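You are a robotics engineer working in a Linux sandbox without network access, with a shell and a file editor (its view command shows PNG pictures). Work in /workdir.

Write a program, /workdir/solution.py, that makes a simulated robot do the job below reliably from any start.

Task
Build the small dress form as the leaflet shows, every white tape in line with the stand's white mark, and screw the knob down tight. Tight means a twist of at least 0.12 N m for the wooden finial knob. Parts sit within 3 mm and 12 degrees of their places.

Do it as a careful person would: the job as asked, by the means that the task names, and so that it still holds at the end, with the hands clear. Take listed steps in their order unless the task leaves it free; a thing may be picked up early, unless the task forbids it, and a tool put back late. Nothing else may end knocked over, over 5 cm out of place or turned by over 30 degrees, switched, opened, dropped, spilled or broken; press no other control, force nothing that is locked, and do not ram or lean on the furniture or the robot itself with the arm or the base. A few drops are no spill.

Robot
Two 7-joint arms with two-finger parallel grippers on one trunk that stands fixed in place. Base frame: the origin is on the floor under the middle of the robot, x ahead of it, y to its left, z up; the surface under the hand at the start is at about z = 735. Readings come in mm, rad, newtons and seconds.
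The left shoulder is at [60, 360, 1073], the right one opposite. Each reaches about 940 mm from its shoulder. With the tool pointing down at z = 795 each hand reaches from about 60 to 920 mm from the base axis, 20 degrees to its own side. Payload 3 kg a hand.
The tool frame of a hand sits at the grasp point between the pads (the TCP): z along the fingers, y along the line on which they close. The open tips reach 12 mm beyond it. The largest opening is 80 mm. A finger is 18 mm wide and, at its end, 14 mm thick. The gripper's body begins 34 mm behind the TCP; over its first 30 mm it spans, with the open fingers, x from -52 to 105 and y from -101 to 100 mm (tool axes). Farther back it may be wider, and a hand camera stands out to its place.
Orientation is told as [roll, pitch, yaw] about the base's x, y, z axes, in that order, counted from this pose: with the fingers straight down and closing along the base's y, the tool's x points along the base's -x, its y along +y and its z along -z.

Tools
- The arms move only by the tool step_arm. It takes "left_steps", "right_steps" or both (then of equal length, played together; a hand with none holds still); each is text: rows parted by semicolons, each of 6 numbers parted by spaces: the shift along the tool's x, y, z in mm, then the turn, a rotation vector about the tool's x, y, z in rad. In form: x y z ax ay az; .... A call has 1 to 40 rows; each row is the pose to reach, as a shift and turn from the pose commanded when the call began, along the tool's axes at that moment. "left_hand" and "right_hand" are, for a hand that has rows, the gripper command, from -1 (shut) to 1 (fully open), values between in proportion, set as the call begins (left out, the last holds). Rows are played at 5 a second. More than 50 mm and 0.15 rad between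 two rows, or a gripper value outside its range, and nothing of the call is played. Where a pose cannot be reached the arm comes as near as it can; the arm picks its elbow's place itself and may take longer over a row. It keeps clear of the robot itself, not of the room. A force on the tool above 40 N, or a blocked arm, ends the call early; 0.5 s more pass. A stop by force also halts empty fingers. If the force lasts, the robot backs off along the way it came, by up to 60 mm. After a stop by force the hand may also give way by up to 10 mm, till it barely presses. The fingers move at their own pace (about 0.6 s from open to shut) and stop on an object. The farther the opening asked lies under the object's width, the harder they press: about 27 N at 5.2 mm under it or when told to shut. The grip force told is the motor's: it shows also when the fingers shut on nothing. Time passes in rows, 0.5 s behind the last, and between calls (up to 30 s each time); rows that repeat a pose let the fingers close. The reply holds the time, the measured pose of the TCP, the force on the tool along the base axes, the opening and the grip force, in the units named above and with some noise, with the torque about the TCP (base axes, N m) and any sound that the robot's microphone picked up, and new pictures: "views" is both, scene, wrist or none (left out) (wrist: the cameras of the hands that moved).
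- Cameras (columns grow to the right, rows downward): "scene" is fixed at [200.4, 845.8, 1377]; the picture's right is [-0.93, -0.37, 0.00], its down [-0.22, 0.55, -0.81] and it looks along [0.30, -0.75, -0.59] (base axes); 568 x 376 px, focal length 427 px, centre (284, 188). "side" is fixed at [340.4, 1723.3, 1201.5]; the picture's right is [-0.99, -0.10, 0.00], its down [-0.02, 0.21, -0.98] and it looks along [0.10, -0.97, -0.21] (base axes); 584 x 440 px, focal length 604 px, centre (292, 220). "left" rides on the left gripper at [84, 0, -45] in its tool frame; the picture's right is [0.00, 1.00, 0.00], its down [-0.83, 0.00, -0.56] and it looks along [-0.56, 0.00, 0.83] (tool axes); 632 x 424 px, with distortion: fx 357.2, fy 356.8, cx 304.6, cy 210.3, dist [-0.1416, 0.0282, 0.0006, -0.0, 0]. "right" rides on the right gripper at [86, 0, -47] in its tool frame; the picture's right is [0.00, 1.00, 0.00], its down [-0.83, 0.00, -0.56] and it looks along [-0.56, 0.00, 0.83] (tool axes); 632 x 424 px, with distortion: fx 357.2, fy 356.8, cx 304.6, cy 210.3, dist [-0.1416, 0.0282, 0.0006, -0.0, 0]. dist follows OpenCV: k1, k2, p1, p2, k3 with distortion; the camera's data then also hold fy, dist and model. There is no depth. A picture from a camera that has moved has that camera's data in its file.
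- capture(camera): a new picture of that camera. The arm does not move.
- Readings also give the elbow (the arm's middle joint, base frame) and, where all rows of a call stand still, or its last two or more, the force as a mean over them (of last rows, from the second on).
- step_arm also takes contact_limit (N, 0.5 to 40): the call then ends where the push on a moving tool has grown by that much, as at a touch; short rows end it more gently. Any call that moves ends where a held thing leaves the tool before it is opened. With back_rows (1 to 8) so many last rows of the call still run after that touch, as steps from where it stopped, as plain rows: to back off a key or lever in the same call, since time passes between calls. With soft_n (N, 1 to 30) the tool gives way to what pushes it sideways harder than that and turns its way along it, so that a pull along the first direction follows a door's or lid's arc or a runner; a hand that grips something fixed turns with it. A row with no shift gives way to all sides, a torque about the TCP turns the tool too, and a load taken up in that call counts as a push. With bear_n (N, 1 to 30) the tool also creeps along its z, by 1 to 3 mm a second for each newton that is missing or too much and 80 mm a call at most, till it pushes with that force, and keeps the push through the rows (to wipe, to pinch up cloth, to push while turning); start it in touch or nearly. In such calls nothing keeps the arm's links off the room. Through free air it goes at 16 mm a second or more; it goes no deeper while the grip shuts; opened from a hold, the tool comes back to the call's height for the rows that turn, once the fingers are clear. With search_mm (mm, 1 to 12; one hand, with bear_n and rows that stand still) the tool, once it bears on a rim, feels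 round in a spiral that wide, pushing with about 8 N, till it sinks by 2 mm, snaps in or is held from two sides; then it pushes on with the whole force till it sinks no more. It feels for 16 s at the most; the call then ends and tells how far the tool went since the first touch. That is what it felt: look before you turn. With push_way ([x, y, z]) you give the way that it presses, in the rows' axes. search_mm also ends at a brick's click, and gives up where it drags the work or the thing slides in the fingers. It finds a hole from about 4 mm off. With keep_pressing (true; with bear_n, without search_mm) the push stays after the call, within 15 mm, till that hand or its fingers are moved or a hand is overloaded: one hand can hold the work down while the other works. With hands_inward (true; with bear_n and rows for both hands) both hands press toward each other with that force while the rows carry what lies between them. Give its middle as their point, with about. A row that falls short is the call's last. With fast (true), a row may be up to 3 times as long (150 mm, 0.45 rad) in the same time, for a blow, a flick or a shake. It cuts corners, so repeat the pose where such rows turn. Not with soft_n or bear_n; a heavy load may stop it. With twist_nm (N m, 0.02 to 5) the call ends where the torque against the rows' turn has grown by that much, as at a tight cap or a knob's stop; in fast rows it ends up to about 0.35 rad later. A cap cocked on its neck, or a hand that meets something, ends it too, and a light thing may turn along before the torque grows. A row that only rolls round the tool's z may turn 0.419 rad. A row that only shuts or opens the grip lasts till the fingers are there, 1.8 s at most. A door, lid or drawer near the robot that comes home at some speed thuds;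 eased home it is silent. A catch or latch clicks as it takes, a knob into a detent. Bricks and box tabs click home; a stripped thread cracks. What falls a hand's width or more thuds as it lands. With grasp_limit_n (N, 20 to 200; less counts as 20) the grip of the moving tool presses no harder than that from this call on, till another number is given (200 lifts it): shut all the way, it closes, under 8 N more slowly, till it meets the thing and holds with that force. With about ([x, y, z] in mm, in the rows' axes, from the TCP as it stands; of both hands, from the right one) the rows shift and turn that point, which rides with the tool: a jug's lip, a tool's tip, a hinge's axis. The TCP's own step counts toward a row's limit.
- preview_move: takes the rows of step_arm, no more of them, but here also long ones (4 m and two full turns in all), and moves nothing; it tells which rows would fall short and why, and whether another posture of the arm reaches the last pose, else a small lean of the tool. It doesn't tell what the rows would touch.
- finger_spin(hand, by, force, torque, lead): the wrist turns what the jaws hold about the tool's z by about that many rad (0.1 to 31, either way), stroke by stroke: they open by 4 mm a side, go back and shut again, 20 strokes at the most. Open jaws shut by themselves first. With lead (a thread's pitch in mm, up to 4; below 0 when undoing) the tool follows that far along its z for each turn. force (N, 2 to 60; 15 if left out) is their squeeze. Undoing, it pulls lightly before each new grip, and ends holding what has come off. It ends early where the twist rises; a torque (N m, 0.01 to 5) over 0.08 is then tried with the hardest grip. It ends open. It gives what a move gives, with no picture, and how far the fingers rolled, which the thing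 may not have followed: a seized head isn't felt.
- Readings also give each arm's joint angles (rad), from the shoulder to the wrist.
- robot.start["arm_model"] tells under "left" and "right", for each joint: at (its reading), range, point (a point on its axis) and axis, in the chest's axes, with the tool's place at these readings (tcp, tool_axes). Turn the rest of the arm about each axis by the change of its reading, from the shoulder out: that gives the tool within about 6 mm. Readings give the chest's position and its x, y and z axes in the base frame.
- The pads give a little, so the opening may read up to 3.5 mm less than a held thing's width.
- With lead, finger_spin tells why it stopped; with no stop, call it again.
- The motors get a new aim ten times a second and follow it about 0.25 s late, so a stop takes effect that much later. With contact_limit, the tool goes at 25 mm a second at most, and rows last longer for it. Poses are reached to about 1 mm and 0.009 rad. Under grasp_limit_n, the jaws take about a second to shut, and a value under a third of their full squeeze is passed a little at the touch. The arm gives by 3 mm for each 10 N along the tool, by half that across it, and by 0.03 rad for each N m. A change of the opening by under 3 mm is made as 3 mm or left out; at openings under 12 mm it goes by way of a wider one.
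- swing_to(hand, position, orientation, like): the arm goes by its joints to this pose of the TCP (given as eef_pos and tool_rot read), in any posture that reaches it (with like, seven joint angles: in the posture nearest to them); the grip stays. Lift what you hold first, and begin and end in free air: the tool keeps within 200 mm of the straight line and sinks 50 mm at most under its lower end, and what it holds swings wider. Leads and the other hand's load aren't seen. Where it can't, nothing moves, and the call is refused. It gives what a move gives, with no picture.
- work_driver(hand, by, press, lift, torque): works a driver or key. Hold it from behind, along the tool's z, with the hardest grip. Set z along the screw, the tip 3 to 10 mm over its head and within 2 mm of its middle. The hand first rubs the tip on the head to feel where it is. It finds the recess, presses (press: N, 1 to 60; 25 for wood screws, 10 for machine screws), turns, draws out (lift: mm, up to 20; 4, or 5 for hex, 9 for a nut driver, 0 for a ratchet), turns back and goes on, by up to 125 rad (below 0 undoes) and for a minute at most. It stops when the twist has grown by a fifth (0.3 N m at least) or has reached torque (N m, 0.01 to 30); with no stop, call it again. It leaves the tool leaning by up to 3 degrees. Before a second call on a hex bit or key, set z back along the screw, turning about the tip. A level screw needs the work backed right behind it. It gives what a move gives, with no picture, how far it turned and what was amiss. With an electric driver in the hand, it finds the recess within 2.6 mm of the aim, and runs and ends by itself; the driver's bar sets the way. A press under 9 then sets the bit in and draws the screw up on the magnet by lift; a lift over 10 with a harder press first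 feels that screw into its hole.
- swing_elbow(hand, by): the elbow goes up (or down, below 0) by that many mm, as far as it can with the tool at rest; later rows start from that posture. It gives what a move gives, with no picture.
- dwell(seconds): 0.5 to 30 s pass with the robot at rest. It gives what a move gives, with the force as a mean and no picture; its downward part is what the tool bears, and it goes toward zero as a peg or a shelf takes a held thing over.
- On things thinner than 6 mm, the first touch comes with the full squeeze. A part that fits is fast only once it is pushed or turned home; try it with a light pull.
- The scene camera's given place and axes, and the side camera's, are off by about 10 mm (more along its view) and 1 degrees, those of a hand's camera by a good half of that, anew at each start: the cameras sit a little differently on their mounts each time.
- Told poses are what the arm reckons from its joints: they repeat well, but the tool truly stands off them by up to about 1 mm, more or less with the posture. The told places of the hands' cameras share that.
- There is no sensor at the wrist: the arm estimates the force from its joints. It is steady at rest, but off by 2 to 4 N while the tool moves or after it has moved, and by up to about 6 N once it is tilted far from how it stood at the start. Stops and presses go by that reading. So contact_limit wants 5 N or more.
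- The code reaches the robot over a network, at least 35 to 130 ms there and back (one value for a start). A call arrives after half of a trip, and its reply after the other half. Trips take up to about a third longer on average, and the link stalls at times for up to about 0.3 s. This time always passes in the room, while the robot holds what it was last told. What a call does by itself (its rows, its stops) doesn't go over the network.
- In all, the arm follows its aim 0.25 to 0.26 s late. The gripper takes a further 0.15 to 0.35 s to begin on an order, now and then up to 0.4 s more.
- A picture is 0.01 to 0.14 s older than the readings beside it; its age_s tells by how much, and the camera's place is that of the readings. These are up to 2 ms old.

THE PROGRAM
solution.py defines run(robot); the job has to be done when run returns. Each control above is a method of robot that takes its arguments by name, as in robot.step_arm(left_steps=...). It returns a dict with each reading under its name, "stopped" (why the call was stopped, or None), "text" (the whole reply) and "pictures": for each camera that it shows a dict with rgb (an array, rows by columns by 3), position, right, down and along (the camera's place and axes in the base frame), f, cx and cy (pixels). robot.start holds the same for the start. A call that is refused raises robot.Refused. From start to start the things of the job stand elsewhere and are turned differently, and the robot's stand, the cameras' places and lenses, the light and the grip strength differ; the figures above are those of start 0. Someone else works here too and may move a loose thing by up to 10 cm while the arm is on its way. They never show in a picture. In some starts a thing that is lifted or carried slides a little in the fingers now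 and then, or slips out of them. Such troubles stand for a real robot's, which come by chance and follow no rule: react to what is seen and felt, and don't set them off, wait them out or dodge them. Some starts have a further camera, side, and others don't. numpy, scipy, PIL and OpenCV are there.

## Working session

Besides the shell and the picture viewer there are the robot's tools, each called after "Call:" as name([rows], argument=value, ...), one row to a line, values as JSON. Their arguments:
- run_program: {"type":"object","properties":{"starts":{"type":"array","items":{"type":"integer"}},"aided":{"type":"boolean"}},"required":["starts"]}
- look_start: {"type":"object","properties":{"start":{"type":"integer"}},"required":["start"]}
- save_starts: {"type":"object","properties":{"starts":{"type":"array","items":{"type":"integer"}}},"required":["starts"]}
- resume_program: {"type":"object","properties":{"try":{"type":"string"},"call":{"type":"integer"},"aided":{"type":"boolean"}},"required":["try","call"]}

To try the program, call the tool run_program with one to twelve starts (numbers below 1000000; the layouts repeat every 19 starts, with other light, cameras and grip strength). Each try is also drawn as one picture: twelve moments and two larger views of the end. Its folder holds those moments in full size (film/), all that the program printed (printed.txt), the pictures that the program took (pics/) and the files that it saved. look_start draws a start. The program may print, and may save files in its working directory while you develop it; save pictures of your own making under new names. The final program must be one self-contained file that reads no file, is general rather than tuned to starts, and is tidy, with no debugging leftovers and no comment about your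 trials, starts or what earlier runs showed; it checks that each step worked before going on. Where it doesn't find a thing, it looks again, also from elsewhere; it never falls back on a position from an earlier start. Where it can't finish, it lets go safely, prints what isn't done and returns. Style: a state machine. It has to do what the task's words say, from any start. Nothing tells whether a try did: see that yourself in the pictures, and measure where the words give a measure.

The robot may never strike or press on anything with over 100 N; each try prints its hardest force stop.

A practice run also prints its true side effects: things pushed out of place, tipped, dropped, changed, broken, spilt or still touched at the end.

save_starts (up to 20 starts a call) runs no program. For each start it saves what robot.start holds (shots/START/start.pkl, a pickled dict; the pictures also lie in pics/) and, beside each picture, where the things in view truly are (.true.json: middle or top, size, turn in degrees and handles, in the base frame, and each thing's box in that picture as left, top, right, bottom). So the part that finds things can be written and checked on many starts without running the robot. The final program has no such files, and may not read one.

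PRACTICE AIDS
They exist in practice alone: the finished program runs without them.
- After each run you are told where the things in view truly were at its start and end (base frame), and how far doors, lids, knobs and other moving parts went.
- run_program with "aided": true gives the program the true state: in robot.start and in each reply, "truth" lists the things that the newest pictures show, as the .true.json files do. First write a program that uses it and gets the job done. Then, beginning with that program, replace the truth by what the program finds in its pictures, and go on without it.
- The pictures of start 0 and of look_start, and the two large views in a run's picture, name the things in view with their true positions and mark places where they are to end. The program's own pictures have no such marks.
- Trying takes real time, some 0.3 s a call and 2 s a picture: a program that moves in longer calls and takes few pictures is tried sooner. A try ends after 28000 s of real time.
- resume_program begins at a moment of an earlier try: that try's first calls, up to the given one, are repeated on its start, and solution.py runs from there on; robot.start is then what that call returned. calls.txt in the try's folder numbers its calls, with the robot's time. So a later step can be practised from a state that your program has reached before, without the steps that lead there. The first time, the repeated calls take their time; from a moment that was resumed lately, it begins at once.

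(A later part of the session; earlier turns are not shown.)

View /workdir/runs/014_start0/film.png

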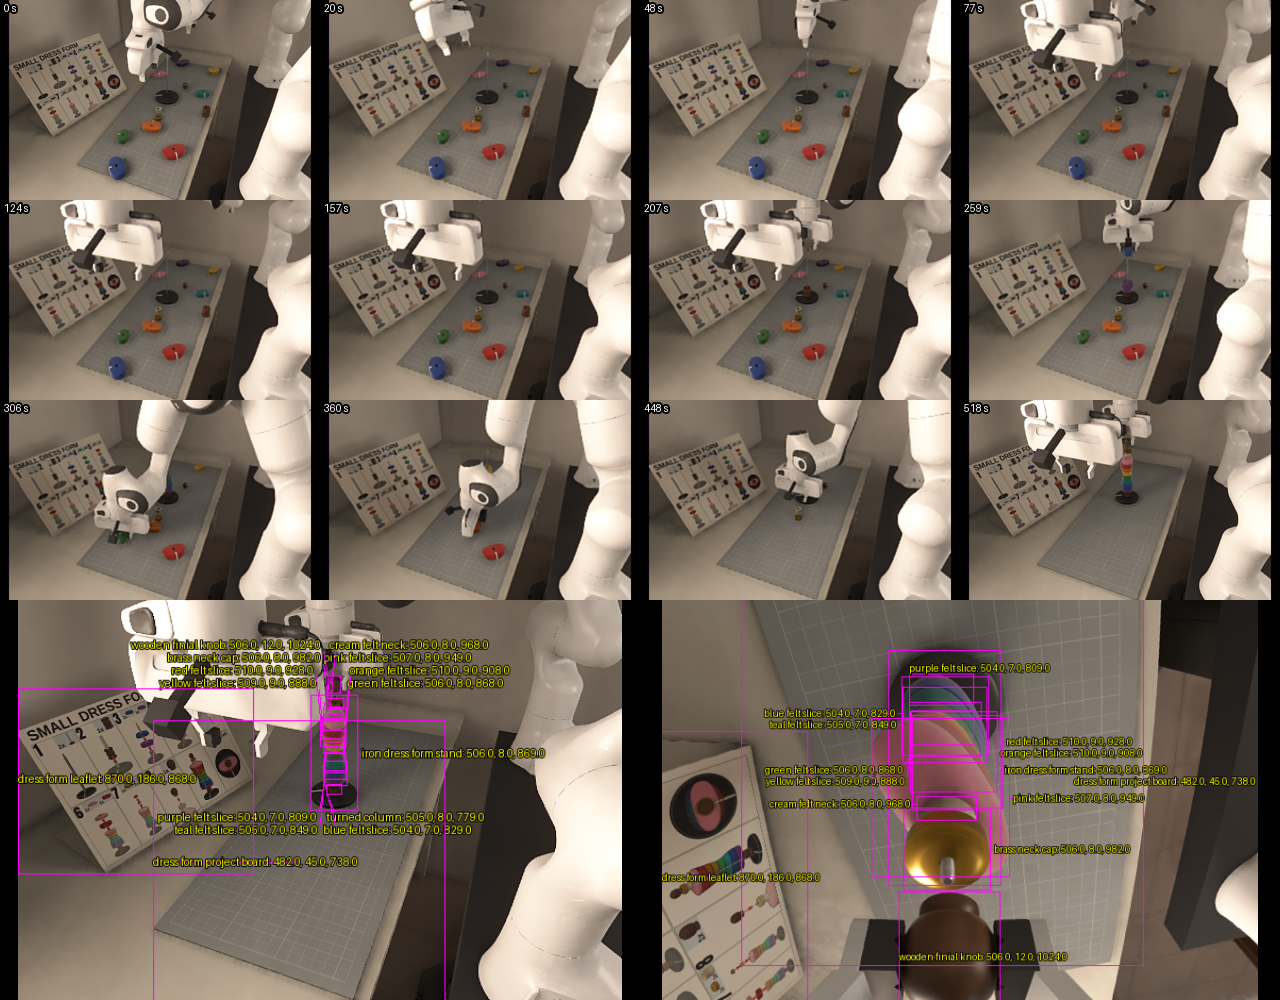

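```bash
cd /workdir && grep -v swing runs/014_start1/log.txt | cut -c1-200 | grep -v -E 'APPROACH|GRASP|ALIGN$|THREAD|INSPECT|PLAN_NEXT|thud' | awk '{ if ($4=="stand" && NR>20) next; print}' | head -210
```

```text
  0    0    0 LOOK_ROUND
 22   37   33 CALIBRATE
 36   61   66 left [0.7 4.2 11.3 -7.8 10.4 -9.5]
 49   91   98 right [-0.2 0.8 1.9 -30.7 6.6 -1.5]
 49   91   99 TAKE_STOCK
 49   91  102 stand stand [329.1 39.3 749.8] yaw 179 tilt 0 s0.74 ERR [0.1 0.3] -0.4 T0
 49   91  102 seat column [-0.0 -0.0 0.6 0.0 -0.0 0.1] merit 0.00 k049_column.jpg
 49   91  117   neck cap [320.9 357.4 746.5] yaw 13 tilt 0 s0.92 ERR [-0.1 0.4 0.5]  T0
 49   91  117   knob [268.9 -294.9 756.4] yaw 7 tilt 0 s0.95 ERR [-0.1 0.1 0.4]  T0
 49   91  117   pink slice [573.9 -53.1 751.9] yaw 40 tilt 0 s0.99 ERR [-0.1 -0.1 -0.1] 0.0 T0
 49   91  117   blue slice [454.5 311.7 750.9] yaw 173 tilt 0 s0.98 ERR [-0.5 -0.3 -0.1] -0.0 T0
 49   91  117   purple slice [453.2 11.7 750.9] yaw 105 tilt 0 s0.95 ERR [-0.8 -0.3 -0.1] 0.0 T0
 49   91  117   teal slice [470.3 -183.0 750.8] yaw 156 tilt 0 s0.94 ERR [-0.7 -0.0 -0.2] 0.1 T0
 49   91  117   green slice [591.3 48.1 750.9] yaw 84 tilt 0 s0.97 ERR [0.3 0.1 -0.1] 0.5 T0
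 49   91  117   orange slice [565.8 414.2 751.0] yaw 78 tilt 0 s0.96 ERR [-0.2 0.2 0.0] 0.2 T0
 49   91  117   neck [342.9 -326.1 749.0] yaw -14 tilt 0 s0.96 ERR [-0.1 -0.1 -0.0]  T0
 49   91  117   column [369.1 210.4 761.0] yaw -22 tilt 0 s0.94 ERR [0.1 -0.6 -0.0]  T0
 49   91  117   red slice [326.5 460.7 750.9] yaw -136 tilt 0 s0.90 ERR [0.5 -0.3 -0.1] -0.2 T0
 49   91  117   yellow slice [395.2 -405.2 750.0] yaw 141 tilt 10 s0.97 ERR [0.2 -0.2 -0.0] -0.0 T11
 50  120  138 plan left purple slice False 67.20 [453.2 11.7 754.4 0.0 28.0 -75.0]
 53  127  144 seen purple slice [453.8 11.9 751.0] yaw 105 tilt 0 s0.97 ERR [-0.2 -0.1 -0.0] -0.3 T0 merit 0.97 k053_purpleslice.jpg
 56  130  148 between 0.69 [0.3 -0.2 -0.1 0.2 0.2 -0.2] k056_purpleslice.jpg
 57  134  154 width 43.20 [-0.1 0.2 1.5]
 58  136  159 SET_ASIDE
 59  136  160 held purple slice [454.5 12.3 1082.1] yaw 105 tilt 1 s0.73 ERR [0.5 -0.7 0.1] -0.3 T0 slid [-0.7 0.3 0.3 0.1 -0.2 0.5] 43.20 k059_purpleslice.jpg
 62  144  172    ! step_arm stopped in row 11 (left hand): the force on the tool changed by as much as was asked; the commanded pose now lies on the row's line, as far along as the tool got []
 65  148  177 seen purple slice [511.0 161.9 751.0] yaw 100 tilt 0 s0.99 ERR [-1.0 -0.1 0.0] -0.5 T0 merit 0.99 k065_purpleslice.jpg
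 66  150  180 plan left green slice False 74.80 [591.3 48.1 754.4 -0.0 0.0 -5.5]
 69  157  186 seen green slice [591.2 48.9 750.9] yaw 84 tilt 0 s0.92 ERR [0.2 0.9 -0.1] 0.4 T0 merit 0.92 k069_greenslice.jpg
 72  161  190 between 0.95 [-0.2 0.2 -0.1 -0.2 -0.2 -0.2] k072_greenslice.jpg
 73  165  194 width 48.40 [-2.6 0.7 0.7]
 74  167  197 SET_ASIDE
 75  167  198 held green slice [590.2 49.6 1087.7] yaw 85 tilt 1 s0.91 ERR [1.2 0.6 -0.3] 1.0 T1 slid [-0.9 -0.4 -0.7 1.1 -0.2 -0.3] 48.40 k075_greenslice.jpg
 81  180  219 seen green slice [308.1 -162.1 751.0] yaw 10 tilt 0 s0.97 ERR [0.1 0.9 -0.0] -0.4 T0 merit 0.97 k081_greenslice.jpg
 82  183  227 plan left neck cap False 44.00 [320.9 357.4 754.5 0.0 28.0 -47.3]
 85  194  236 seen neck cap [322.3 357.1 746.5] yaw 15 tilt 0 s0.85 ERR [1.3 0.1 0.5]  T0 merit 0.85 k085_neckcap.jpg
 88  197  241 between 0.75 [1.9 -0.4 -1.0 0.1 -0.7 0.2] k088_neckcap.jpg
 89  200  245 width 31.20 [0.5 -0.8 0.2]
 90  203  248 SET_ASIDE
 91  203  250 held neck cap [321.9 358.1 1081.1] yaw 15 tilt 1 s0.61 ERR [-0.1 1.1 2.1]  T0 slid [0.2 1.8 0.0 -0.5 -0.3 -0.2] 31.20 k091_neckcap.jpg
 94  211  262    ! step_arm stopped in row 11 (left hand): the force on the tool changed by as much as was asked; the commanded pose now lies on the row's line, as far along as the tool got []
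 97  215  266 seen neck cap [514.1 41.2 746.5] yaw -38 tilt 0 s1.00 ERR [0.1 0.2 0.5]  T0 merit 1.00 k097_neckcap.jpg
 98  218  270 plan right knob False 38.80 [268.9 -294.9 759.9 0.0 28.0 6.9]
101  226  275 seen knob [268.7 -294.9 756.5] yaw 9 tilt 0 s0.92 ERR [-0.3 0.1 0.5]  T0 merit 0.92 k101_knob.jpg
104  229  277 between 0.76 [0.1 -0.1 0.2 -0.1 0.1 0.1] k104_knob.jpg
105  232  280 width 26.10 [-1.0 0.1 1.3]
106  235  283 SET_ASIDE
107  235  284 held knob [265.9 -294.4 1089.6] yaw 9 tilt 1 s0.62 ERR [-2.1 -0.4 2.6]  T0 slid [2.1 0.7 -2.2 -0.2 -1.4 -0.0] 26.10 k107_knob.jpg
110  242  294    ! step_arm stopped in row 11 (right hand): the force on the tool changed by as much as was asked; the commanded pose now lies on the row's line, as far along as the tool got []
113  247  297 seen knob [550.9 -297.3 756.5] yaw 113 tilt 0 s1.00 ERR [-0.1 -0.3 0.5]  T0 merit 1.00 k113_knob.jpg
114  248  302 plan right column True 46.00 [369.1 210.4 772.0 -0.0 -0.0 97.7]
117  257  308 seen column [368.8 210.8 761.0] yaw -42 tilt 0 s0.84 ERR [-0.2 -0.2 -0.0]  T0 merit 0.84 k117_column.jpg
120  262  312 between 0.81 [-0.2 -0.1 0.1 0.1 0.2 -0.0] k120_column.jpg
121  265  316 width 33.70 [-2.3 -0.9 1.8]
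125  271  324 held column [328.6 39.6 1034.6] yaw -40 tilt 0 s0.86 ERR [-0.4 -0.4 -0.4]  T0 slid [0.1 0.5 0.3 0.0 0.0 0.0] 33.70 k125_column.jpg
125  271  324 miss [0.8 -0.9 -17.6 0.0 0.1 -0.1]
127  274  328 thread False [0.5 -0.2 -0.3 0.0 -0.1 -0.4] [-2.5 -3.5 1.8]
128  274  329 still column [329.7 38.8 997.1] yaw -40 tilt 0 s0.90 ERR [-0.3 -0.2 0.1]  T0 [-0.2 0.2 -0.3 0.2 0.1 0.1] k128_column.jpg
132  280  334 seat column [0.0 0.2 2.4 0.3 0.1 0.6] merit 0.79 k132_column.jpg
132  280  334 plan left purple slice True 67.20 [512.0 155.9 754.5 -0.0 -0.0 -80.5]
135  285  338 seen purple slice [511.6 161.7 751.0] yaw 100 tilt 0 s0.91 ERR [-0.4 -0.3 -0.0] -0.3 T0 merit 0.91 k135_purpleslice.jpg
138  288  341 between 0.65 [-0.4 0.0 -0.0 0.3 0.3 0.5] k138_purpleslice.jpg
139  292  345 width 43.80 [-0.5 0.3 -1.4]
143  299  355 held purple slice [329.9 37.7 1025.0] yaw -175 tilt 1 s0.77 ERR [-0.1 -0.3 -0.0] -0.7 T0 slid [-0.2 0.3 0.3 1.2 0.0 -0.1] 43.70 k143_purpleslice.jpg
143  299  355 miss [-0.9 -0.5 -18.0 1.1 0.2 -6.6]
145  300  357 held purple slice [329.0 37.4 1020.7] yaw 179 tilt 0 s0.76 ERR [0.0 0.4 -0.3] -0.1 T2 slid [0.1 -0.1 0.0 0.3 -0.1 -0.1] 43.70 k145_purpleslice.jpg
145  300  357 miss [-0.0 0.4 -13.7 0.1 -0.0 -0.5]
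147  304  362 thread False [-0.1 -0.0 -0.2 -0.0 0.0 -0.0] [-0.2 0.9 -0.1]
148  304  363 still purple slice [328.9 37.9 986.9] yaw 178 tilt 0 s0.68 ERR [-0.1 -0.1 -0.1] -0.8 T2 [-0.0 0.1 -0.1 0.2 -0.1 0.1] k148_purpleslice.jpg
152  312  371 seat purple slice [-0.6 0.1 1.1 -0.2 -0.3 -0.4] merit 0.76 k152_purpleslice.jpg
152  312  371 plan left blue slice True 66.20 [460.5 311.0 754.4 0.0 0.0 -7.0]
155  318  377 seen blue slice [454.4 312.1 751.1] yaw 173 tilt 0 s0.89 ERR [-0.6 0.1 0.1] 0.4 T0 merit 0.89 k155_blueslice.jpg
158  321  380 between 0.73 [0.0 0.1 -0.0 -0.3 0.5 -0.0] k158_blueslice.jpg
159  326  385 width 41.70 [-1.8 -0.8 0.6]
163  331  393 held blue slice [329.6 39.0 1025.1] yaw 177 tilt 1 s0.85 ERR [0.6 1.0 0.1] 0.0 T1 slid [-0.8 0.4 -0.2 1.5 -0.0 1.7] 41.70 k163_blueslice.jpg
163  331  393 miss [-0.6 -0.6 -18.1 1.1 -0.0 1.3]
165  335  399 thread False [-0.2 0.0 0.4 -0.1 0.2 0.2] [0.3 -1.5 0.0]
166  335  400 still blue slice [328.7 38.3 987.4] yaw 178 tilt 1 s0.82 ERR [-0.3 0.3 0.4] -1.0 T1 [0.1 -0.1 -0.0 0.6 -0.3 0.6] k166_blueslice.jpg
170  343  408 seat blue slice [-0.6 -0.3 2.7 0.1 -0.1 -0.4] merit 0.68 k170_blueslice.jpg
170  343  408 plan right teal slice True 60.80 [464.8 -180.6 754.3 0.0 -0.0 156.1]
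173  348  412 seen teal slice [470.7 -183.8 751.0] yaw 156 tilt 0 s0.82 ERR [-0.3 -0.8 -0.0] 0.1 T0 merit 0.82 k173_tealslice.jpg
176  352  416 between 0.73 [-0.0 0.3 0.0 0.1 0.3 0.3] k176_tealslice.jpg
177  356  420 width 35.90 [-2.6 -1.1 1.3]
181  361  428 held teal slice [329.3 37.8 1025.8] yaw 178 tilt 2 s0.60 ERR [0.3 -1.2 -0.2] -0.7 T2 slid [-0.3 0.2 -0.6 1.6 -0.3 -0.1] 35.90 k181_tealslice.jpg
181  361  428 miss [-0.0 -0.4 -18.8 -1.8 0.0 0.4]
183  365  433 thread False [0.7 0.2 1.7 -0.2 -0.2 0.1] [-2.5 -2.2 5.4]
184  365  434 still teal slice [330.2 38.1 988.7] yaw 178 tilt 0 s0.41 ERR [0.2 -0.9 -0.3] -1.0 T3 [0.2 -0.6 0.0 -0.0 0.1 0.8] k184_tealslice.jpg
188  371  441 seat teal slice [0.1 -0.3 -0.6 0.2 0.0 0.6] merit 0.75 k188_tealslice.jpg
188  371  441 plan left green slice True 53.80 [302.2 -163.1 754.5 0.0 -0.0 -170.4]
191  377  446 seen green slice [308.5 -163.0 750.9] yaw 10 tilt 0 s0.91 ERR [0.5 -0.0 -0.1] 0.4 T0 merit 0.91 k191_greenslice.jpg
194  380  449 between 0.75 [-0.3 -0.4 -0.2 0.1 0.2 0.3] k194_greenslice.jpg
195  384  453 width 31.80 [-0.7 0.4 -0.5]
199  392  465 held green slice [329.1 39.8 1024.9] yaw 179 tilt 1 s0.76 ERR [0.1 -0.2 -0.1] 0.1 T2 slid [-0.3 0.6 -0.5 0.6 -0.2 -0.3] 31.80 k199_greenslice.jpg
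199  392  465 miss [-0.4 0.0 -17.9 0.5 0.4 -0.9]
201  396  471 thread False [-0.1 -0.1 0.2 0.2 0.1 0.2] [-0.2 -0.5 -0.9]
202  396  472 still green slice [328.2 39.8 987.3] yaw 179 tilt 0 s0.61 ERR [0.2 0.8 0.3] 0.7 T2 [0.4 -0.0 -0.1 0.0 -0.4 -0.4] k202_greenslice.jpg
206  404  482 seat green slice [-0.0 0.2 -0.9 -0.4 -0.1 3.5] merit 0.72 k206_greenslice.jpg
206  404  483 plan right yellow slice True 60.30 [399.9 -409.5 752.7 7.5 6.9 -38.6]
209  411  489 seen yellow slice [396.2 -405.2 750.0] yaw 141 tilt 11 s0.99 ERR [1.2 -0.2 -0.0] -0.2 T11 merit 0.99 k209_yellowslice.jpg
212  414  492 between 0.93 [0.0 -0.1 -0.2 -0.1 0.4 0.1] k212_yellowslice.jpg
213  419  496 width 35.70 [-1.8 -2.4 2.4]
217  425  505 held yellow slice [328.8 44.1 1024.7] yaw 177 tilt 1 s0.81 ERR [0.8 0.1 -0.3] -1.5 T2 slid [-0.2 0.9 0.3 -0.5 -0.5 1.0] 35.70 k217_yellowslice.jpg
217  425  505 miss [0.9 -1.6 -17.8 -0.8 0.4 0.9]
219  429  511 thread False [0.2 -0.6 -0.5 0.0 0.2 -0.0] [0.1 -1.1 0.8]
220  429  512 still yellow slice [329.9 41.6 986.0] yaw 178 tilt 1 s0.85 ERR [0.9 -0.4 -1.0] -2.0 T1 [-0.1 -0.0 0.6 -0.6 -0.1 0.4] k220_yellowslice.jpg
224  437  522 seat yellow slice [-0.1 -0.3 -0.4 0.2 0.0 -0.1] merit 0.80 k224_yellowslice.jpg
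224  437  522 plan left orange slice True 65.10 [564.6 408.3 754.5 0.0 -0.0 -101.8]
227  442  527 seen orange slice [565.9 414.4 751.0] yaw 78 tilt 0 s0.88 ERR [-0.1 0.4 -0.0] 0.1 T0 merit 0.88 k227_orangeslice.jpg
230  446  531 between 0.65 [-0.6 0.4 -0.0 -0.7 -0.2 -0.6] k230_orangeslice.jpg
231  449  535 width 41.70 [-1.2 -1.4 3.3]
235  457  547 held orange slice [329.0 45.8 1024.4] yaw 179 tilt 2 s0.66 ERR [-0.0 0.8 0.4] 1.0 T1 slid [-0.4 0.8 0.1 1.6 -0.4 -0.2] 41.60 k235_orangeslice.jpg
235  457  548 miss [0.1 -1.4 -17.4 1.5 0.2 -0.9]
237  461  555 thread False [-0.2 -0.6 0.6 0.1 -0.2 0.1] [-1.2 -0.3 0.5]
238  461  556 still orange slice [328.6 43.8 987.3] yaw 177 tilt 0 s0.76 ERR [0.6 -0.2 0.3] 0.5 T0 [0.3 -0.2 0.3 0.2 -0.1 0.7] k238_orangeslice.jpg
242  469  567 seat orange slice [-0.1 -0.2 -0.4 0.1 0.2 1.2] merit 0.73 k242_orangeslice.jpg
242  469  567 plan left red slice True 65.10 [330.8 464.8 754.4 0.0 14.0 43.8]
245  475  574 seen red slice [325.8 460.8 751.0] yaw -136 tilt 0 s0.91 ERR [-0.2 -0.2 0.0] -0.1 T0 merit 0.91 k245_redslice.jpg
248  478  577 between 0.91 [-0.2 0.4 -0.5 -0.7 0.4 -0.2] k248_redslice.jpg
249  482  585 width 40.80 [-3.2 -0.1 1.2]
253  489  596 held red slice [328.0 45.3 1024.0] yaw 177 tilt 4 s0.74 ERR [0.0 0.3 -0.0] -1.3 T1 slid [1.5 -0.1 1.6 0.5 4.4 1.6] 40.70 k253_redslice.jpg
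253  489  596 miss [0.4 -0.8 -16.6 0.6 -4.3 1.6]
255  490  600 held red slice [329.2 44.6 1020.4] yaw 178 tilt 2 s0.64 ERR [0.2 -0.4 -0.6] -1.4 T5 slid [-0.3 -0.2 -0.2 1.0 0.5 0.8] 40.70 k255_redslice.jpg
255  490  600 miss [-0.1 -0.1 -13.4 1.2 -1.0 0.9]
257  494  609 thread False [0.1 -0.2 -0.4 -0.2 0.2 0.1] [-2.1 -0.1 -0.7]
258  494  611 still red slice [328.9 44.1 986.7] yaw 178 tilt 0 s0.58 ERR [-1.1 0.1 -0.3] -2.5 T5 [0.4 -0.2 -0.0 0.0 0.1 1.0] k258_redslice.jpg
262  502  622 seat red slice [-0.0 -0.2 -0.6 0.7 0.5 -1.6] merit 0.71 k262_redslice.jpg
262  502  622 plan right pink slice True 58.20 [578.5 -49.3 754.4 0.0 0.0 40.0]
265  508  627 seen pink slice [574.3 -52.9 752.0] yaw 40 tilt 0 s0.98 ERR [0.3 0.1 -0.0] 0.2 T0 merit 0.98 k265_pinkslice.jpg
268  511  631 between 0.88 [0.2 0.1 0.1 0.3 0.2 0.1] k268_pinkslice.jpg
269  515  636 width 32.50 [-2.1 -1.7 2.5]
273  522  647 held pink slice [329.5 40.1 1025.2] yaw 178 tilt 2 s0.89 ERR [-0.5 -0.9 -0.8] -0.6 T2 slid [-0.1 0.5 0.5 1.8 -0.4 0.2] 32.60 k273_pinkslice.jpg
273  522  647 miss [-0.4 -0.1 -17.3 -1.6 -0.7 0.1]
275  526  656 thread False [0.3 -0.2 0.7 -0.2 0.1 -0.1] [-1.8 -2.3 1.4]
276  526  657 still pink slice [329.4 40.0 988.6] yaw 177 tilt 1 s0.59 ERR [0.4 -1.0 -0.4] -1.7 T0 [-0.2 -0.3 0.1 0.5 -0.5 1.2] k276_pinkslice.jpg
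280  533  667 seat pink slice [0.2 -0.2 -0.3 0.1 0.4 0.2] merit 0.82 k280_pinkslice.jpg
280  533  669 plan right neck True 38.00 [342.9 -326.1 754.5 -0.0 14.0 15.8]
283  540  676 seen neck [343.5 -325.9 749.0] yaw -15 tilt 0 s0.77 ERR [0.5 0.1 0.0]  T0 merit 0.77 k283_neck.jpg
286  543  680 between 0.66 [0.1 -0.1 0.1 0.1 0.1 -0.1] k286_neck.jpg
287  547  684 width 19.20 [-1.4 -1.8 2.0]
291  553  697 held neck [330.3 37.6 1022.5] yaw 50 tilt 3 s0.67 ERR [0.3 0.6 -0.5]  T0 slid [-0.1 -0.5 0.2 -0.5 -3.2 0.4] 19.20 k291_neck.jpg
291  553  697 miss [-0.4 1.8 -17.5 -3.1 0.2 -0.2]
293  555  700 held neck [329.6 38.5 1019.6] yaw 49 tilt 0 s0.65 ERR [-0.4 -0.5 -0.4]  T3 slid [0.0 0.3 -0.1 -0.4 0.0 0.6] 19.10 k293_neck.jpg
293  555  700 miss [3.6 -0.6 -14.6 -0.0 -0.3 0.3]
295  556  703 held neck [333.0 38.5 1018.2] yaw 49 tilt 0 s0.66 ERR [-0.0 0.5 -0.8]  T3 slid [0.3 -0.2 0.1 -0.5 -0.0 0.4] 19.10 k295_neck.jpg
295  556  703 miss [0.6 -0.0 -13.2 -0.4 -0.2 -0.1]
297  559  708    ! step_arm stopped in row 4 (right hand): the force on the tool changed by as much as was asked; the commanded pose now lies on the row's line, as far along as the tool got []
297  559  708 thread True [-0.3 -0.7 19.5 -0.0 0.0 0.2] [-4.3 -2.1 0.9]
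298  559  709 still neck [333.2 38.0 1004.6] yaw 49 tilt 1 s0.74 ERR [0.2 -0.0 -0.4]  T3 [-0.1 0.3 -0.1 -1.3 0.5 -0.2] k298_neck.jpg
302  563  716 held neck [334.5 38.9 1023.9] yaw 48 tilt 1 s0.68 ERR [0.5 -0.1 -1.1]  T3 slid [-0.2 0.1 -0.1 -1.2 0.5 0.1] 19.10 k302_neck.jpg
302  563  716 miss [-0.6 -1.5 -18.9 0.1 -1.0 0.5]
304  566  722    ! step_arm stopped in row 5 (right hand): the force on the tool changed by as much as was asked; the commanded pose now lies on the row's line, as far along as the tool got []
304  566  722 thread True [0.1 0.2 19.7 0.0 -0.0 0.1] [-5.1 -1.1 0.0]
305  566  723 still neck [333.9 37.3 1004.7] yaw 48 tilt 1 s0.75 ERR [-0.1 -0.7 -0.3]  T3 [0.4 0.2 0.1 -0.9 0.2 0.1] k305_neck.jpg
309  570  731 held neck [334.0 37.0 1023.1] yaw 48 tilt 1 s0.65 ERR [-0.0 -0.0 -0.9]  T3 slid [0.1 0.2 -0.2 -0.8 0.3 0.1] 19.10 k309_neck.jpg
309  570  731 miss [-0.3 0.1 -18.1 0.1 -0.7 0.0]
311  573  737    ! step_arm stopped in row 5 (right hand): the force on the tool changed by as much as was asked; the commanded pose now lies on the row's line, as far along as the tool got []
311  573  737 thread True [-0.1 0.1 20.2 -0.2 -0.0 -0.0] [-1.1 -1.7 2.0]
312  573  738 still neck [333.3 35.4 1005.2] yaw 48 tilt 0 s0.77 ERR [0.3 -0.6 -0.8]  T3 [0.3 0.1 0.0 -0.5 0.1 0.1] k312_neck.jpg
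316  576  746 held neck [333.7 37.2 1023.0] yaw 47 tilt 1 s0.64 ERR [-0.3 0.2 0.0]  T3 slid [0.4 0.2 -0.1 -0.5 0.2 0.3] 19.10 k316_neck.jpg
316  576  746 miss [-1.0 1.5 -18.0 -0.1 -0.7 0.2]
318  580  755 thread False [-0.8 0.3 -0.1 -0.0 -0.0 -0.2] [-4.1 0.5 1.8]
319  580  756 still neck [332.5 40.3 985.0] yaw 47 tilt 0 s0.75 ERR [-0.5 -0.7 -0.0]  T3 [0.2 -0.6 0.1 -0.5 0.2 -0.1] k319_neck.jpg
323  587  767 seat neck [-0.1 -0.0 -2.8 0.0 0.0 0.1] merit 0.16 k323_neck.jpg
323  587  767 RECOVER
325  590  769 LOOK_ROUND
344  620  801 TAKE_STOCK
344  620  802 seat neck [-0.2 -0.1 4.3 0.0 -0.1 -0.4] merit 0.18 k344_neck.jpg
344  620  804   neck cap [514.2 40.8 746.6] yaw -25 tilt 0 s0.94 ERR [0.2 -0.2 0.6]  T0
344  620  804   knob [550.4 -296.6 756.4] yaw 15 tilt 0 s0.99 ERR [-0.6 0.4 0.4]  T0
344  620  804 LOOK_ROUND
362  647  833 TAKE_STOCK
362  647  835 seat neck [-0.2 0.1 -1.1 0.0 -0.0 0.6] merit 0.12 k362_neck.jpg
362  647  840   knob [550.5 -296.7 756.4] yaw 16 tilt 0 s0.99 ERR [-0.5 0.3 0.4]  T0
362  647  840   neck cap [514.3 40.7 746.6] yaw 23 tilt 0 s0.96 ERR [0.3 -0.3 0.6]  T0
362  647  840   neck [216.8 -119.4 749.0] yaw -1 tilt 0 s0.41 ERR [-112.2 -158.4 -219.0]  T0
363  654  849 plan left neck True 38.00 [216.8 -119.4 754.5 0.0 14.0 179.2]
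366  664  858 seen neck [215.4 -117.6 749.0] yaw -9 tilt 0 s0.09 ERR [-113.6 -156.6 -219.0]  T0 merit 0.08 k366_neck.jpg
366  664  858 RECOVER
369  669  862 LOOK_ROUND
388  700  893 TAKE_STOCK
388  700  894 seat neck [-0.1 -0.0 4.1 -0.0 -0.1 -0.4] merit 0.18 k388_neck.jpg
388  700  896   neck cap [514.1 40.7 746.6] yaw 12 tilt 0 s0.95 ERR [0.1 -0.3 0.6]  T0
388  700  896   knob [550.5 -296.7 756.4] yaw 13 tilt 0 s0.99 ERR [-0.5 0.3 0.4]  T0
388  700  896 LOOK_ROUND
406  729  927 TAKE_STOCK
406  729  931 seat neck [-0.1 0.2 -1.9 -0.1 -0.1 0.4] merit 0.12 k406_neck.jpg
406  729  936   neck cap [514.3 40.6 746.6] yaw 29 tilt 0 s0.96 ERR [0.3 -0.4 0.6]  T0
406  729  936   knob [550.6 -296.8 756.3] yaw -11 tilt 0 s0.99 ERR [-0.4 0.2 0.3]  T0
406  729  936 LOOK_ROUND
422  763  969 TAKE_STOCK
422  763  974 seat neck [-0.3 -0.1 0.2 -0.0 -0.3 -0.5] merit 0.14 k422_neck.jpg
422  763  981   knob [550.6 -296.7 756.3] yaw -17 tilt 0 s0.98 ERR [-0.4 0.3 0.3]  T0
422  763  981   neck cap [514.4 40.8 746.6] yaw 25 tilt 0 s0.96 ERR [0.4 -0.2 0.6]  T0
422  763  981 LOOK_ROUND
422  763  981 GIVE_UP
422  763  981 end
```

View /workdir/runs/014_start1/film.png

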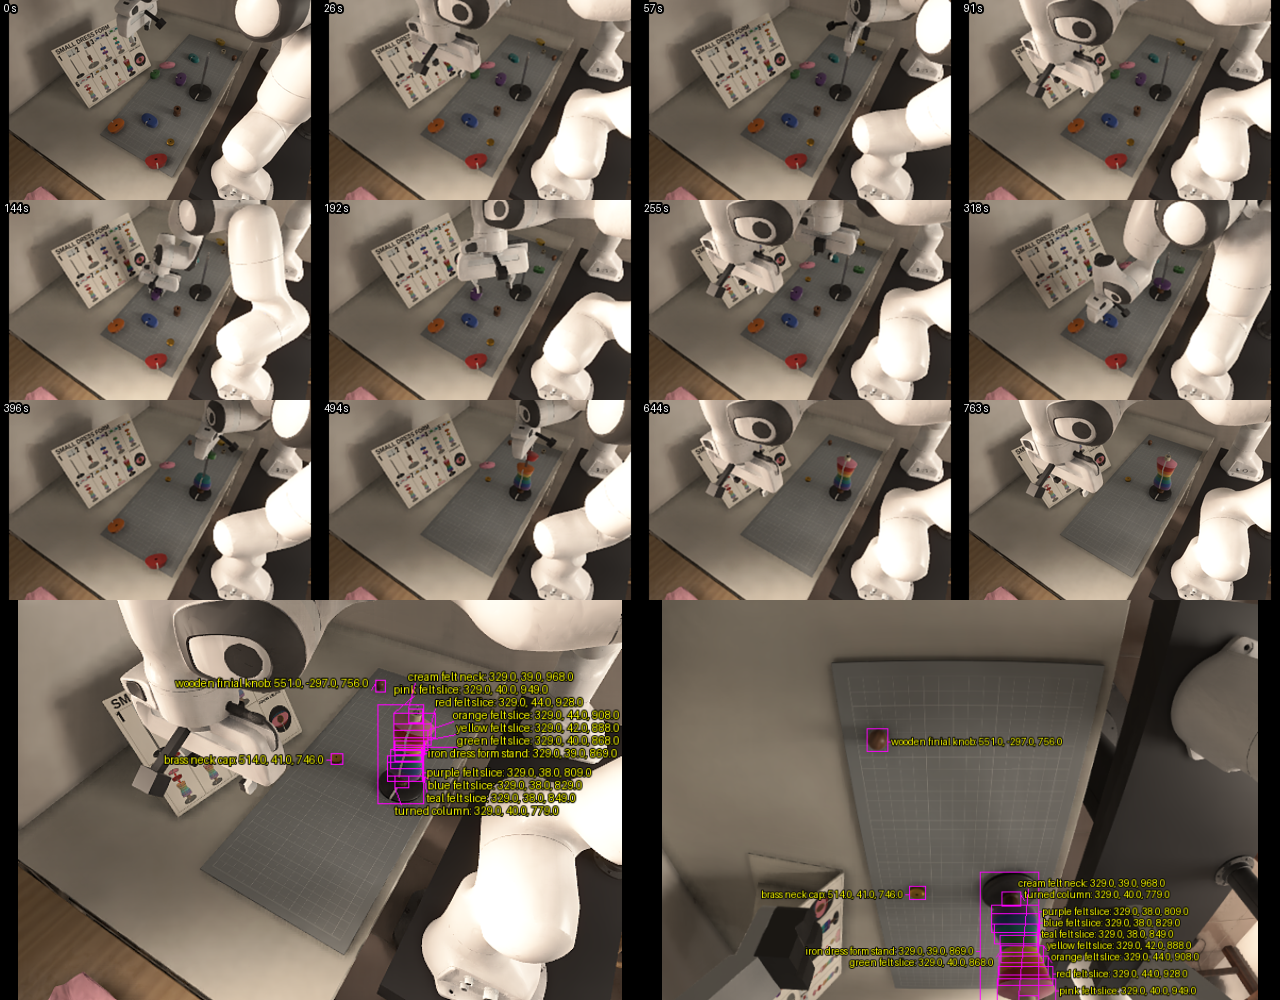

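```bash
cd /workdir && grep -E ' stand stand' runs/014_start1/log.txt | cut -c1-150; cat mont.py | head -30; cd runs/014_start1; python ../../mont.py 2>/dev/null; ls | head -5; python - <<'E'
import cv2,numpy as np
fs=['k273_stand.jpg','k291_stand.jpg','k293_stand.jpg','k323_neck.jpg']
ims=[cv2.resize(cv2.imread(f),None,fx=.7,fy=.7,interpolation=cv2.INTER_AREA) for f in fs]
cv2.imwrite('/workdir/tmp/m.png',np.vstack([np.hstack(ims[:2]),np.hstack(ims[2:])]))
E
```

```text
 49   91  102 stand stand [329.1 39.3 749.8] yaw 179 tilt 0 s0.74 ERR [0.1 0.3] -0.4 T0
125  271  324 stand stand [329.4 38.7 749.8] yaw -175 tilt 0 s0.73 ERR [0.4 -0.3] 5.9 T0 mark -0.21 k125_stand.jpg
143  299  355 stand stand [329.1 39.7 749.8] yaw 179 tilt 0 s0.89 ERR [0.1 0.7] -0.3 T0 mark 0.76 k143_stand.jpg
145  300  357 stand stand [329.0 39.6 749.8] yaw 178 tilt 0 s0.88 ERR [0.0 0.6] -0.6 T0 mark 0.77 k145_stand.jpg
163  331  393 stand stand [329.1 39.8 749.8] yaw 178 tilt 0 s0.95 ERR [0.1 0.8] -0.6 T0 mark 0.75 k163_stand.jpg
181  361  428 stand stand [329.4 38.5 749.8] yaw 179 tilt 0 s0.77 ERR [0.4 -0.5] -0.3 T0 mark 0.68 k181_stand.jpg
199  392  465 stand stand [328.7 39.5 749.8] yaw 178 tilt 0 s0.86 ERR [-0.3 0.5] -0.8 T0 mark 0.76 k199_stand.jpg
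217  425  505 stand stand [329.6 39.0 749.8] yaw 178 tilt 0 s0.82 ERR [0.6 -0.0] -0.6 T0 mark 0.77 k217_stand.jpg
235  457  548 stand stand [328.9 39.7 749.8] yaw 178 tilt 0 s0.85 ERR [-0.1 0.7] -0.9 T0 mark 0.75 k235_stand.jpg
253  489  596 stand stand [328.8 39.6 749.8] yaw 178 tilt 0 s0.75 ERR [-0.2 0.6] -0.7 T0 mark 0.74 k253_stand.jpg
255  490  600 stand stand [329.0 39.7 749.8] yaw 178 tilt 0 s0.74 ERR [0.0 0.7] -0.6 T0 mark 0.64 k255_stand.jpg
273  522  647 stand stand [329.1 38.4 749.8] yaw 179 tilt 0 s0.75 ERR [0.1 -0.6] -0.5 T0 mark 0.67 k273_stand.jpg
291  553  697 stand stand [329.8 39.1 749.8] yaw -167 tilt 0 s0.55 ERR [0.8 0.1] 13.5 T0 mark -0.01 k291_stand.jpg
293  555  700 stand stand [333.3 37.9 749.8] yaw -165 tilt 0 s0.59 ERR [4.3 -1.1] 16.0 T0 mark -0.03 k293_stand.jpg
295  556  703 stand stand [333.6 38.4 749.8] yaw -157 tilt 0 s0.54 ERR [4.6 -0.6] 24.1 T0 mark -0.07 k295_stand.jpg
302  563  716 stand stand [334.0 37.4 749.8] yaw -152 tilt 0 s0.57 ERR [5.0 -1.6] 28.5 T0 mark -0.04 k302_stand.jpg
309  570  731 stand stand [333.7 37.1 749.8] yaw -152 tilt 0 s0.55 ERR [4.7 -1.9] 29.3 T0 mark -0.05 k309_stand.jpg
316  576  746 stand stand [332.8 38.7 749.8] yaw -136 tilt 0 s0.53 ERR [3.8 -0.3] 44.6 T0 mark -0.12 k316_stand.jpg
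344  620  802 stand stand [335.6 37.1 750.0] yaw -173 tilt 0 s0.58 ERR [6.6 -1.9] 8.3 T0
362  647  835 stand stand [335.1 42.4 750.0] yaw -173 tilt 0 s0.53 ERR [6.1 3.4] 7.8 T0
388  700  894 stand stand [335.3 37.2 750.0] yaw -173 tilt 0 s0.61 ERR [6.3 -1.8] 8.2 T0
406  729  931 stand stand [334.8 43.0 750.0] yaw -173 tilt 0 s0.56 ERR [5.8 4.0] 7.8 T0
422  763  974 stand stand [334.2 40.7 750.0] yaw -175 tilt 0 s0.52 ERR [5.2 1.7] 6.1 T0
import sys,cv2,numpy as np
def mont(files,out,cols=3,scale=1,rot=False,crop=None):
    ims=[]
    for f in files:
        im=cv2.imread(f) if isinstance(f,str) else f
        if crop: im=im[crop[1]:crop[3],crop[0]:crop[2]]
        if rot: im=im[::-1,::-1]
        im=cv2.resize(im,None,fx=scale,fy=scale,interpolation=cv2.INTER_CUBIC if scale>1 else cv2.INTER_AREA)
        ims.append(im)
    H=max(i.shape[0] for i in ims);W=max(i.shape[1] for i in ims)
    rows=(len(ims)+cols-1)//cols
    M=np.zeros((rows*H,cols*W,3),np.uint8)
    for k,i in enumerate(ims): M[k//cols*H:k//cols*H+i.shape[0],k%cols*W:k%cols*W+i.shape[1]]=i
    cv2.imwrite(out,M)
calls.txt
film
film.png
k049_column.jpg
k053_purpleslice.jpg
```

View /workdir/tmp/m.png

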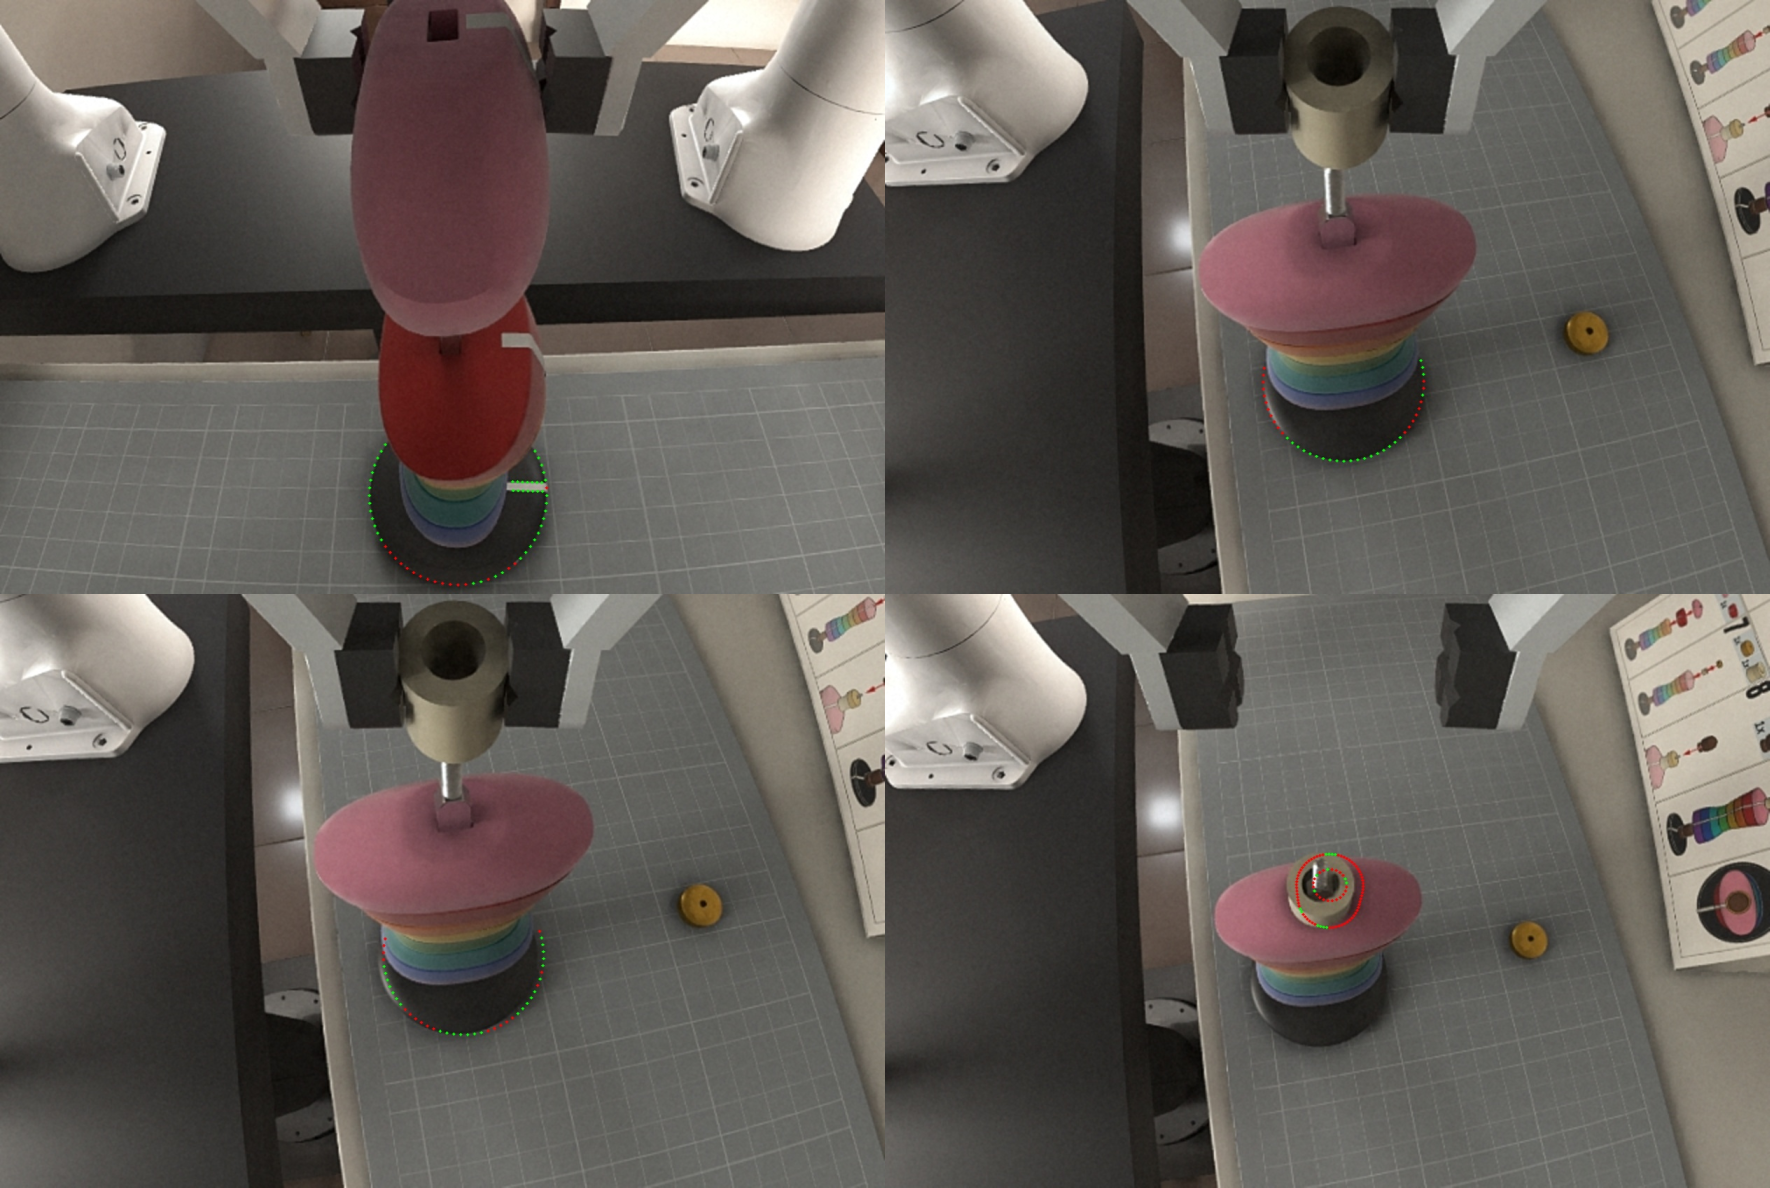

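```bash
cd /workdir && cat replay.py tmp/t_hand2.py; python - <<'E'
import cv2,numpy as np
fs=['014_start0/k282_knob.jpg','014_start0/k287_knob.jpg','014_start0/k289_knob.jpg','014_start1/k104_knob.jpg','014_start1/k107_knob.jpg','014_start0/k269_neckcap.jpg']
ims=[cv2.resize(cv2.imread('runs/'+f)[:400,440:880],None,fx=1.3,fy=1.3,interpolation=cv2.INTER_CUBIC) for f in fs]
cv2.imwrite('/workdir/tmp/m.png',np.vstack([np.hstack(ims[:3]),np.hstack(ims[3:])]))
E
```

```text
import sys,re; sys.path.insert(0,'/workdir')
from dev import *
G=src('00','10','20','30','40','50','60'); globals().update(G)
SH={s.name.replace(' ',''):s for s in ORDER}
def load(run,n):
    d=pickle.load(open(f'/workdir/runs/{run}/p{n:03d}.pkl','rb')); h=d['hand']; cam=Camera(); cam.correction,cam.balance=d['cams'][h=='right']; cam.calibrated=True
    v=View(d['picture'],cam); L=d['last']; r,p,y=L[h+'_tool_rot']; tool=tool_pose(L[h+'_eef_pos'],y,p,r); w=L[h+'_width']
    for b in finger_bodies(w): v.hide(apply(tool,b),4)
    return v,tool,w,d['truth']
def true_pose(T,sh):
    t=truth_of(T,sh.name); P=upright(t['centre'],np.radians(t['yaw'])); return shifted(P,-P[:3,:3]@sh.middle),t
def events(run):
    for l in open(f'/workdir/runs/{run}/log.txt'):
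        m=re.match(r' *(\d+) +\d+ +\d+ (between|held|seen|seat|stand) .*k\d+_(\w+).jpg',l)
        if m: yield int(m[1]),m[2],m[3]
import sys; sys.path.insert(0,'.')
from replay import *
ims=[]; run=sys.argv[1]
for n,kind,name in events(run):
    if kind not in('between','held') or (len(sys.argv)>2 and name not in sys.argv[2:]): continue
    sh=SH[name]; v,tool,w,T=load(run,n); P,t=true_pose(T,sh); lv=v.bare(tool)
    if kind=='between':
        th=Thing(sh,inverse(tool)@P,np.array([5,5,1,.02,.02,.1])); fit([(th,lv)],3); e0=apply(tool,th.middle)-t['centre']; continue
    new=find_in_hand(sh,th.pose,lv,w); e=(apply(tool,new.middle)-t['centre']-e0)@tool[:3,:3]
    print(n,name,'s%.2f'%new.support,'steady' if new.spread is STEADY else 'SLID','err',e.round(1),'tilt %.1f/%d'%(tilt_of(tool@new.pose)/DEGREE,t['tilt']),'slid',(offset(new.pose,th.pose)*[1,1,1,57,57,57]).round(1),'sq %.3f'%(new.squash-new.expected_squash))
    ims.append(overlay(lv,new.matches,(305,310),130,470))
mont(ims[-12:],'tmp/m.png',cols=4)
```

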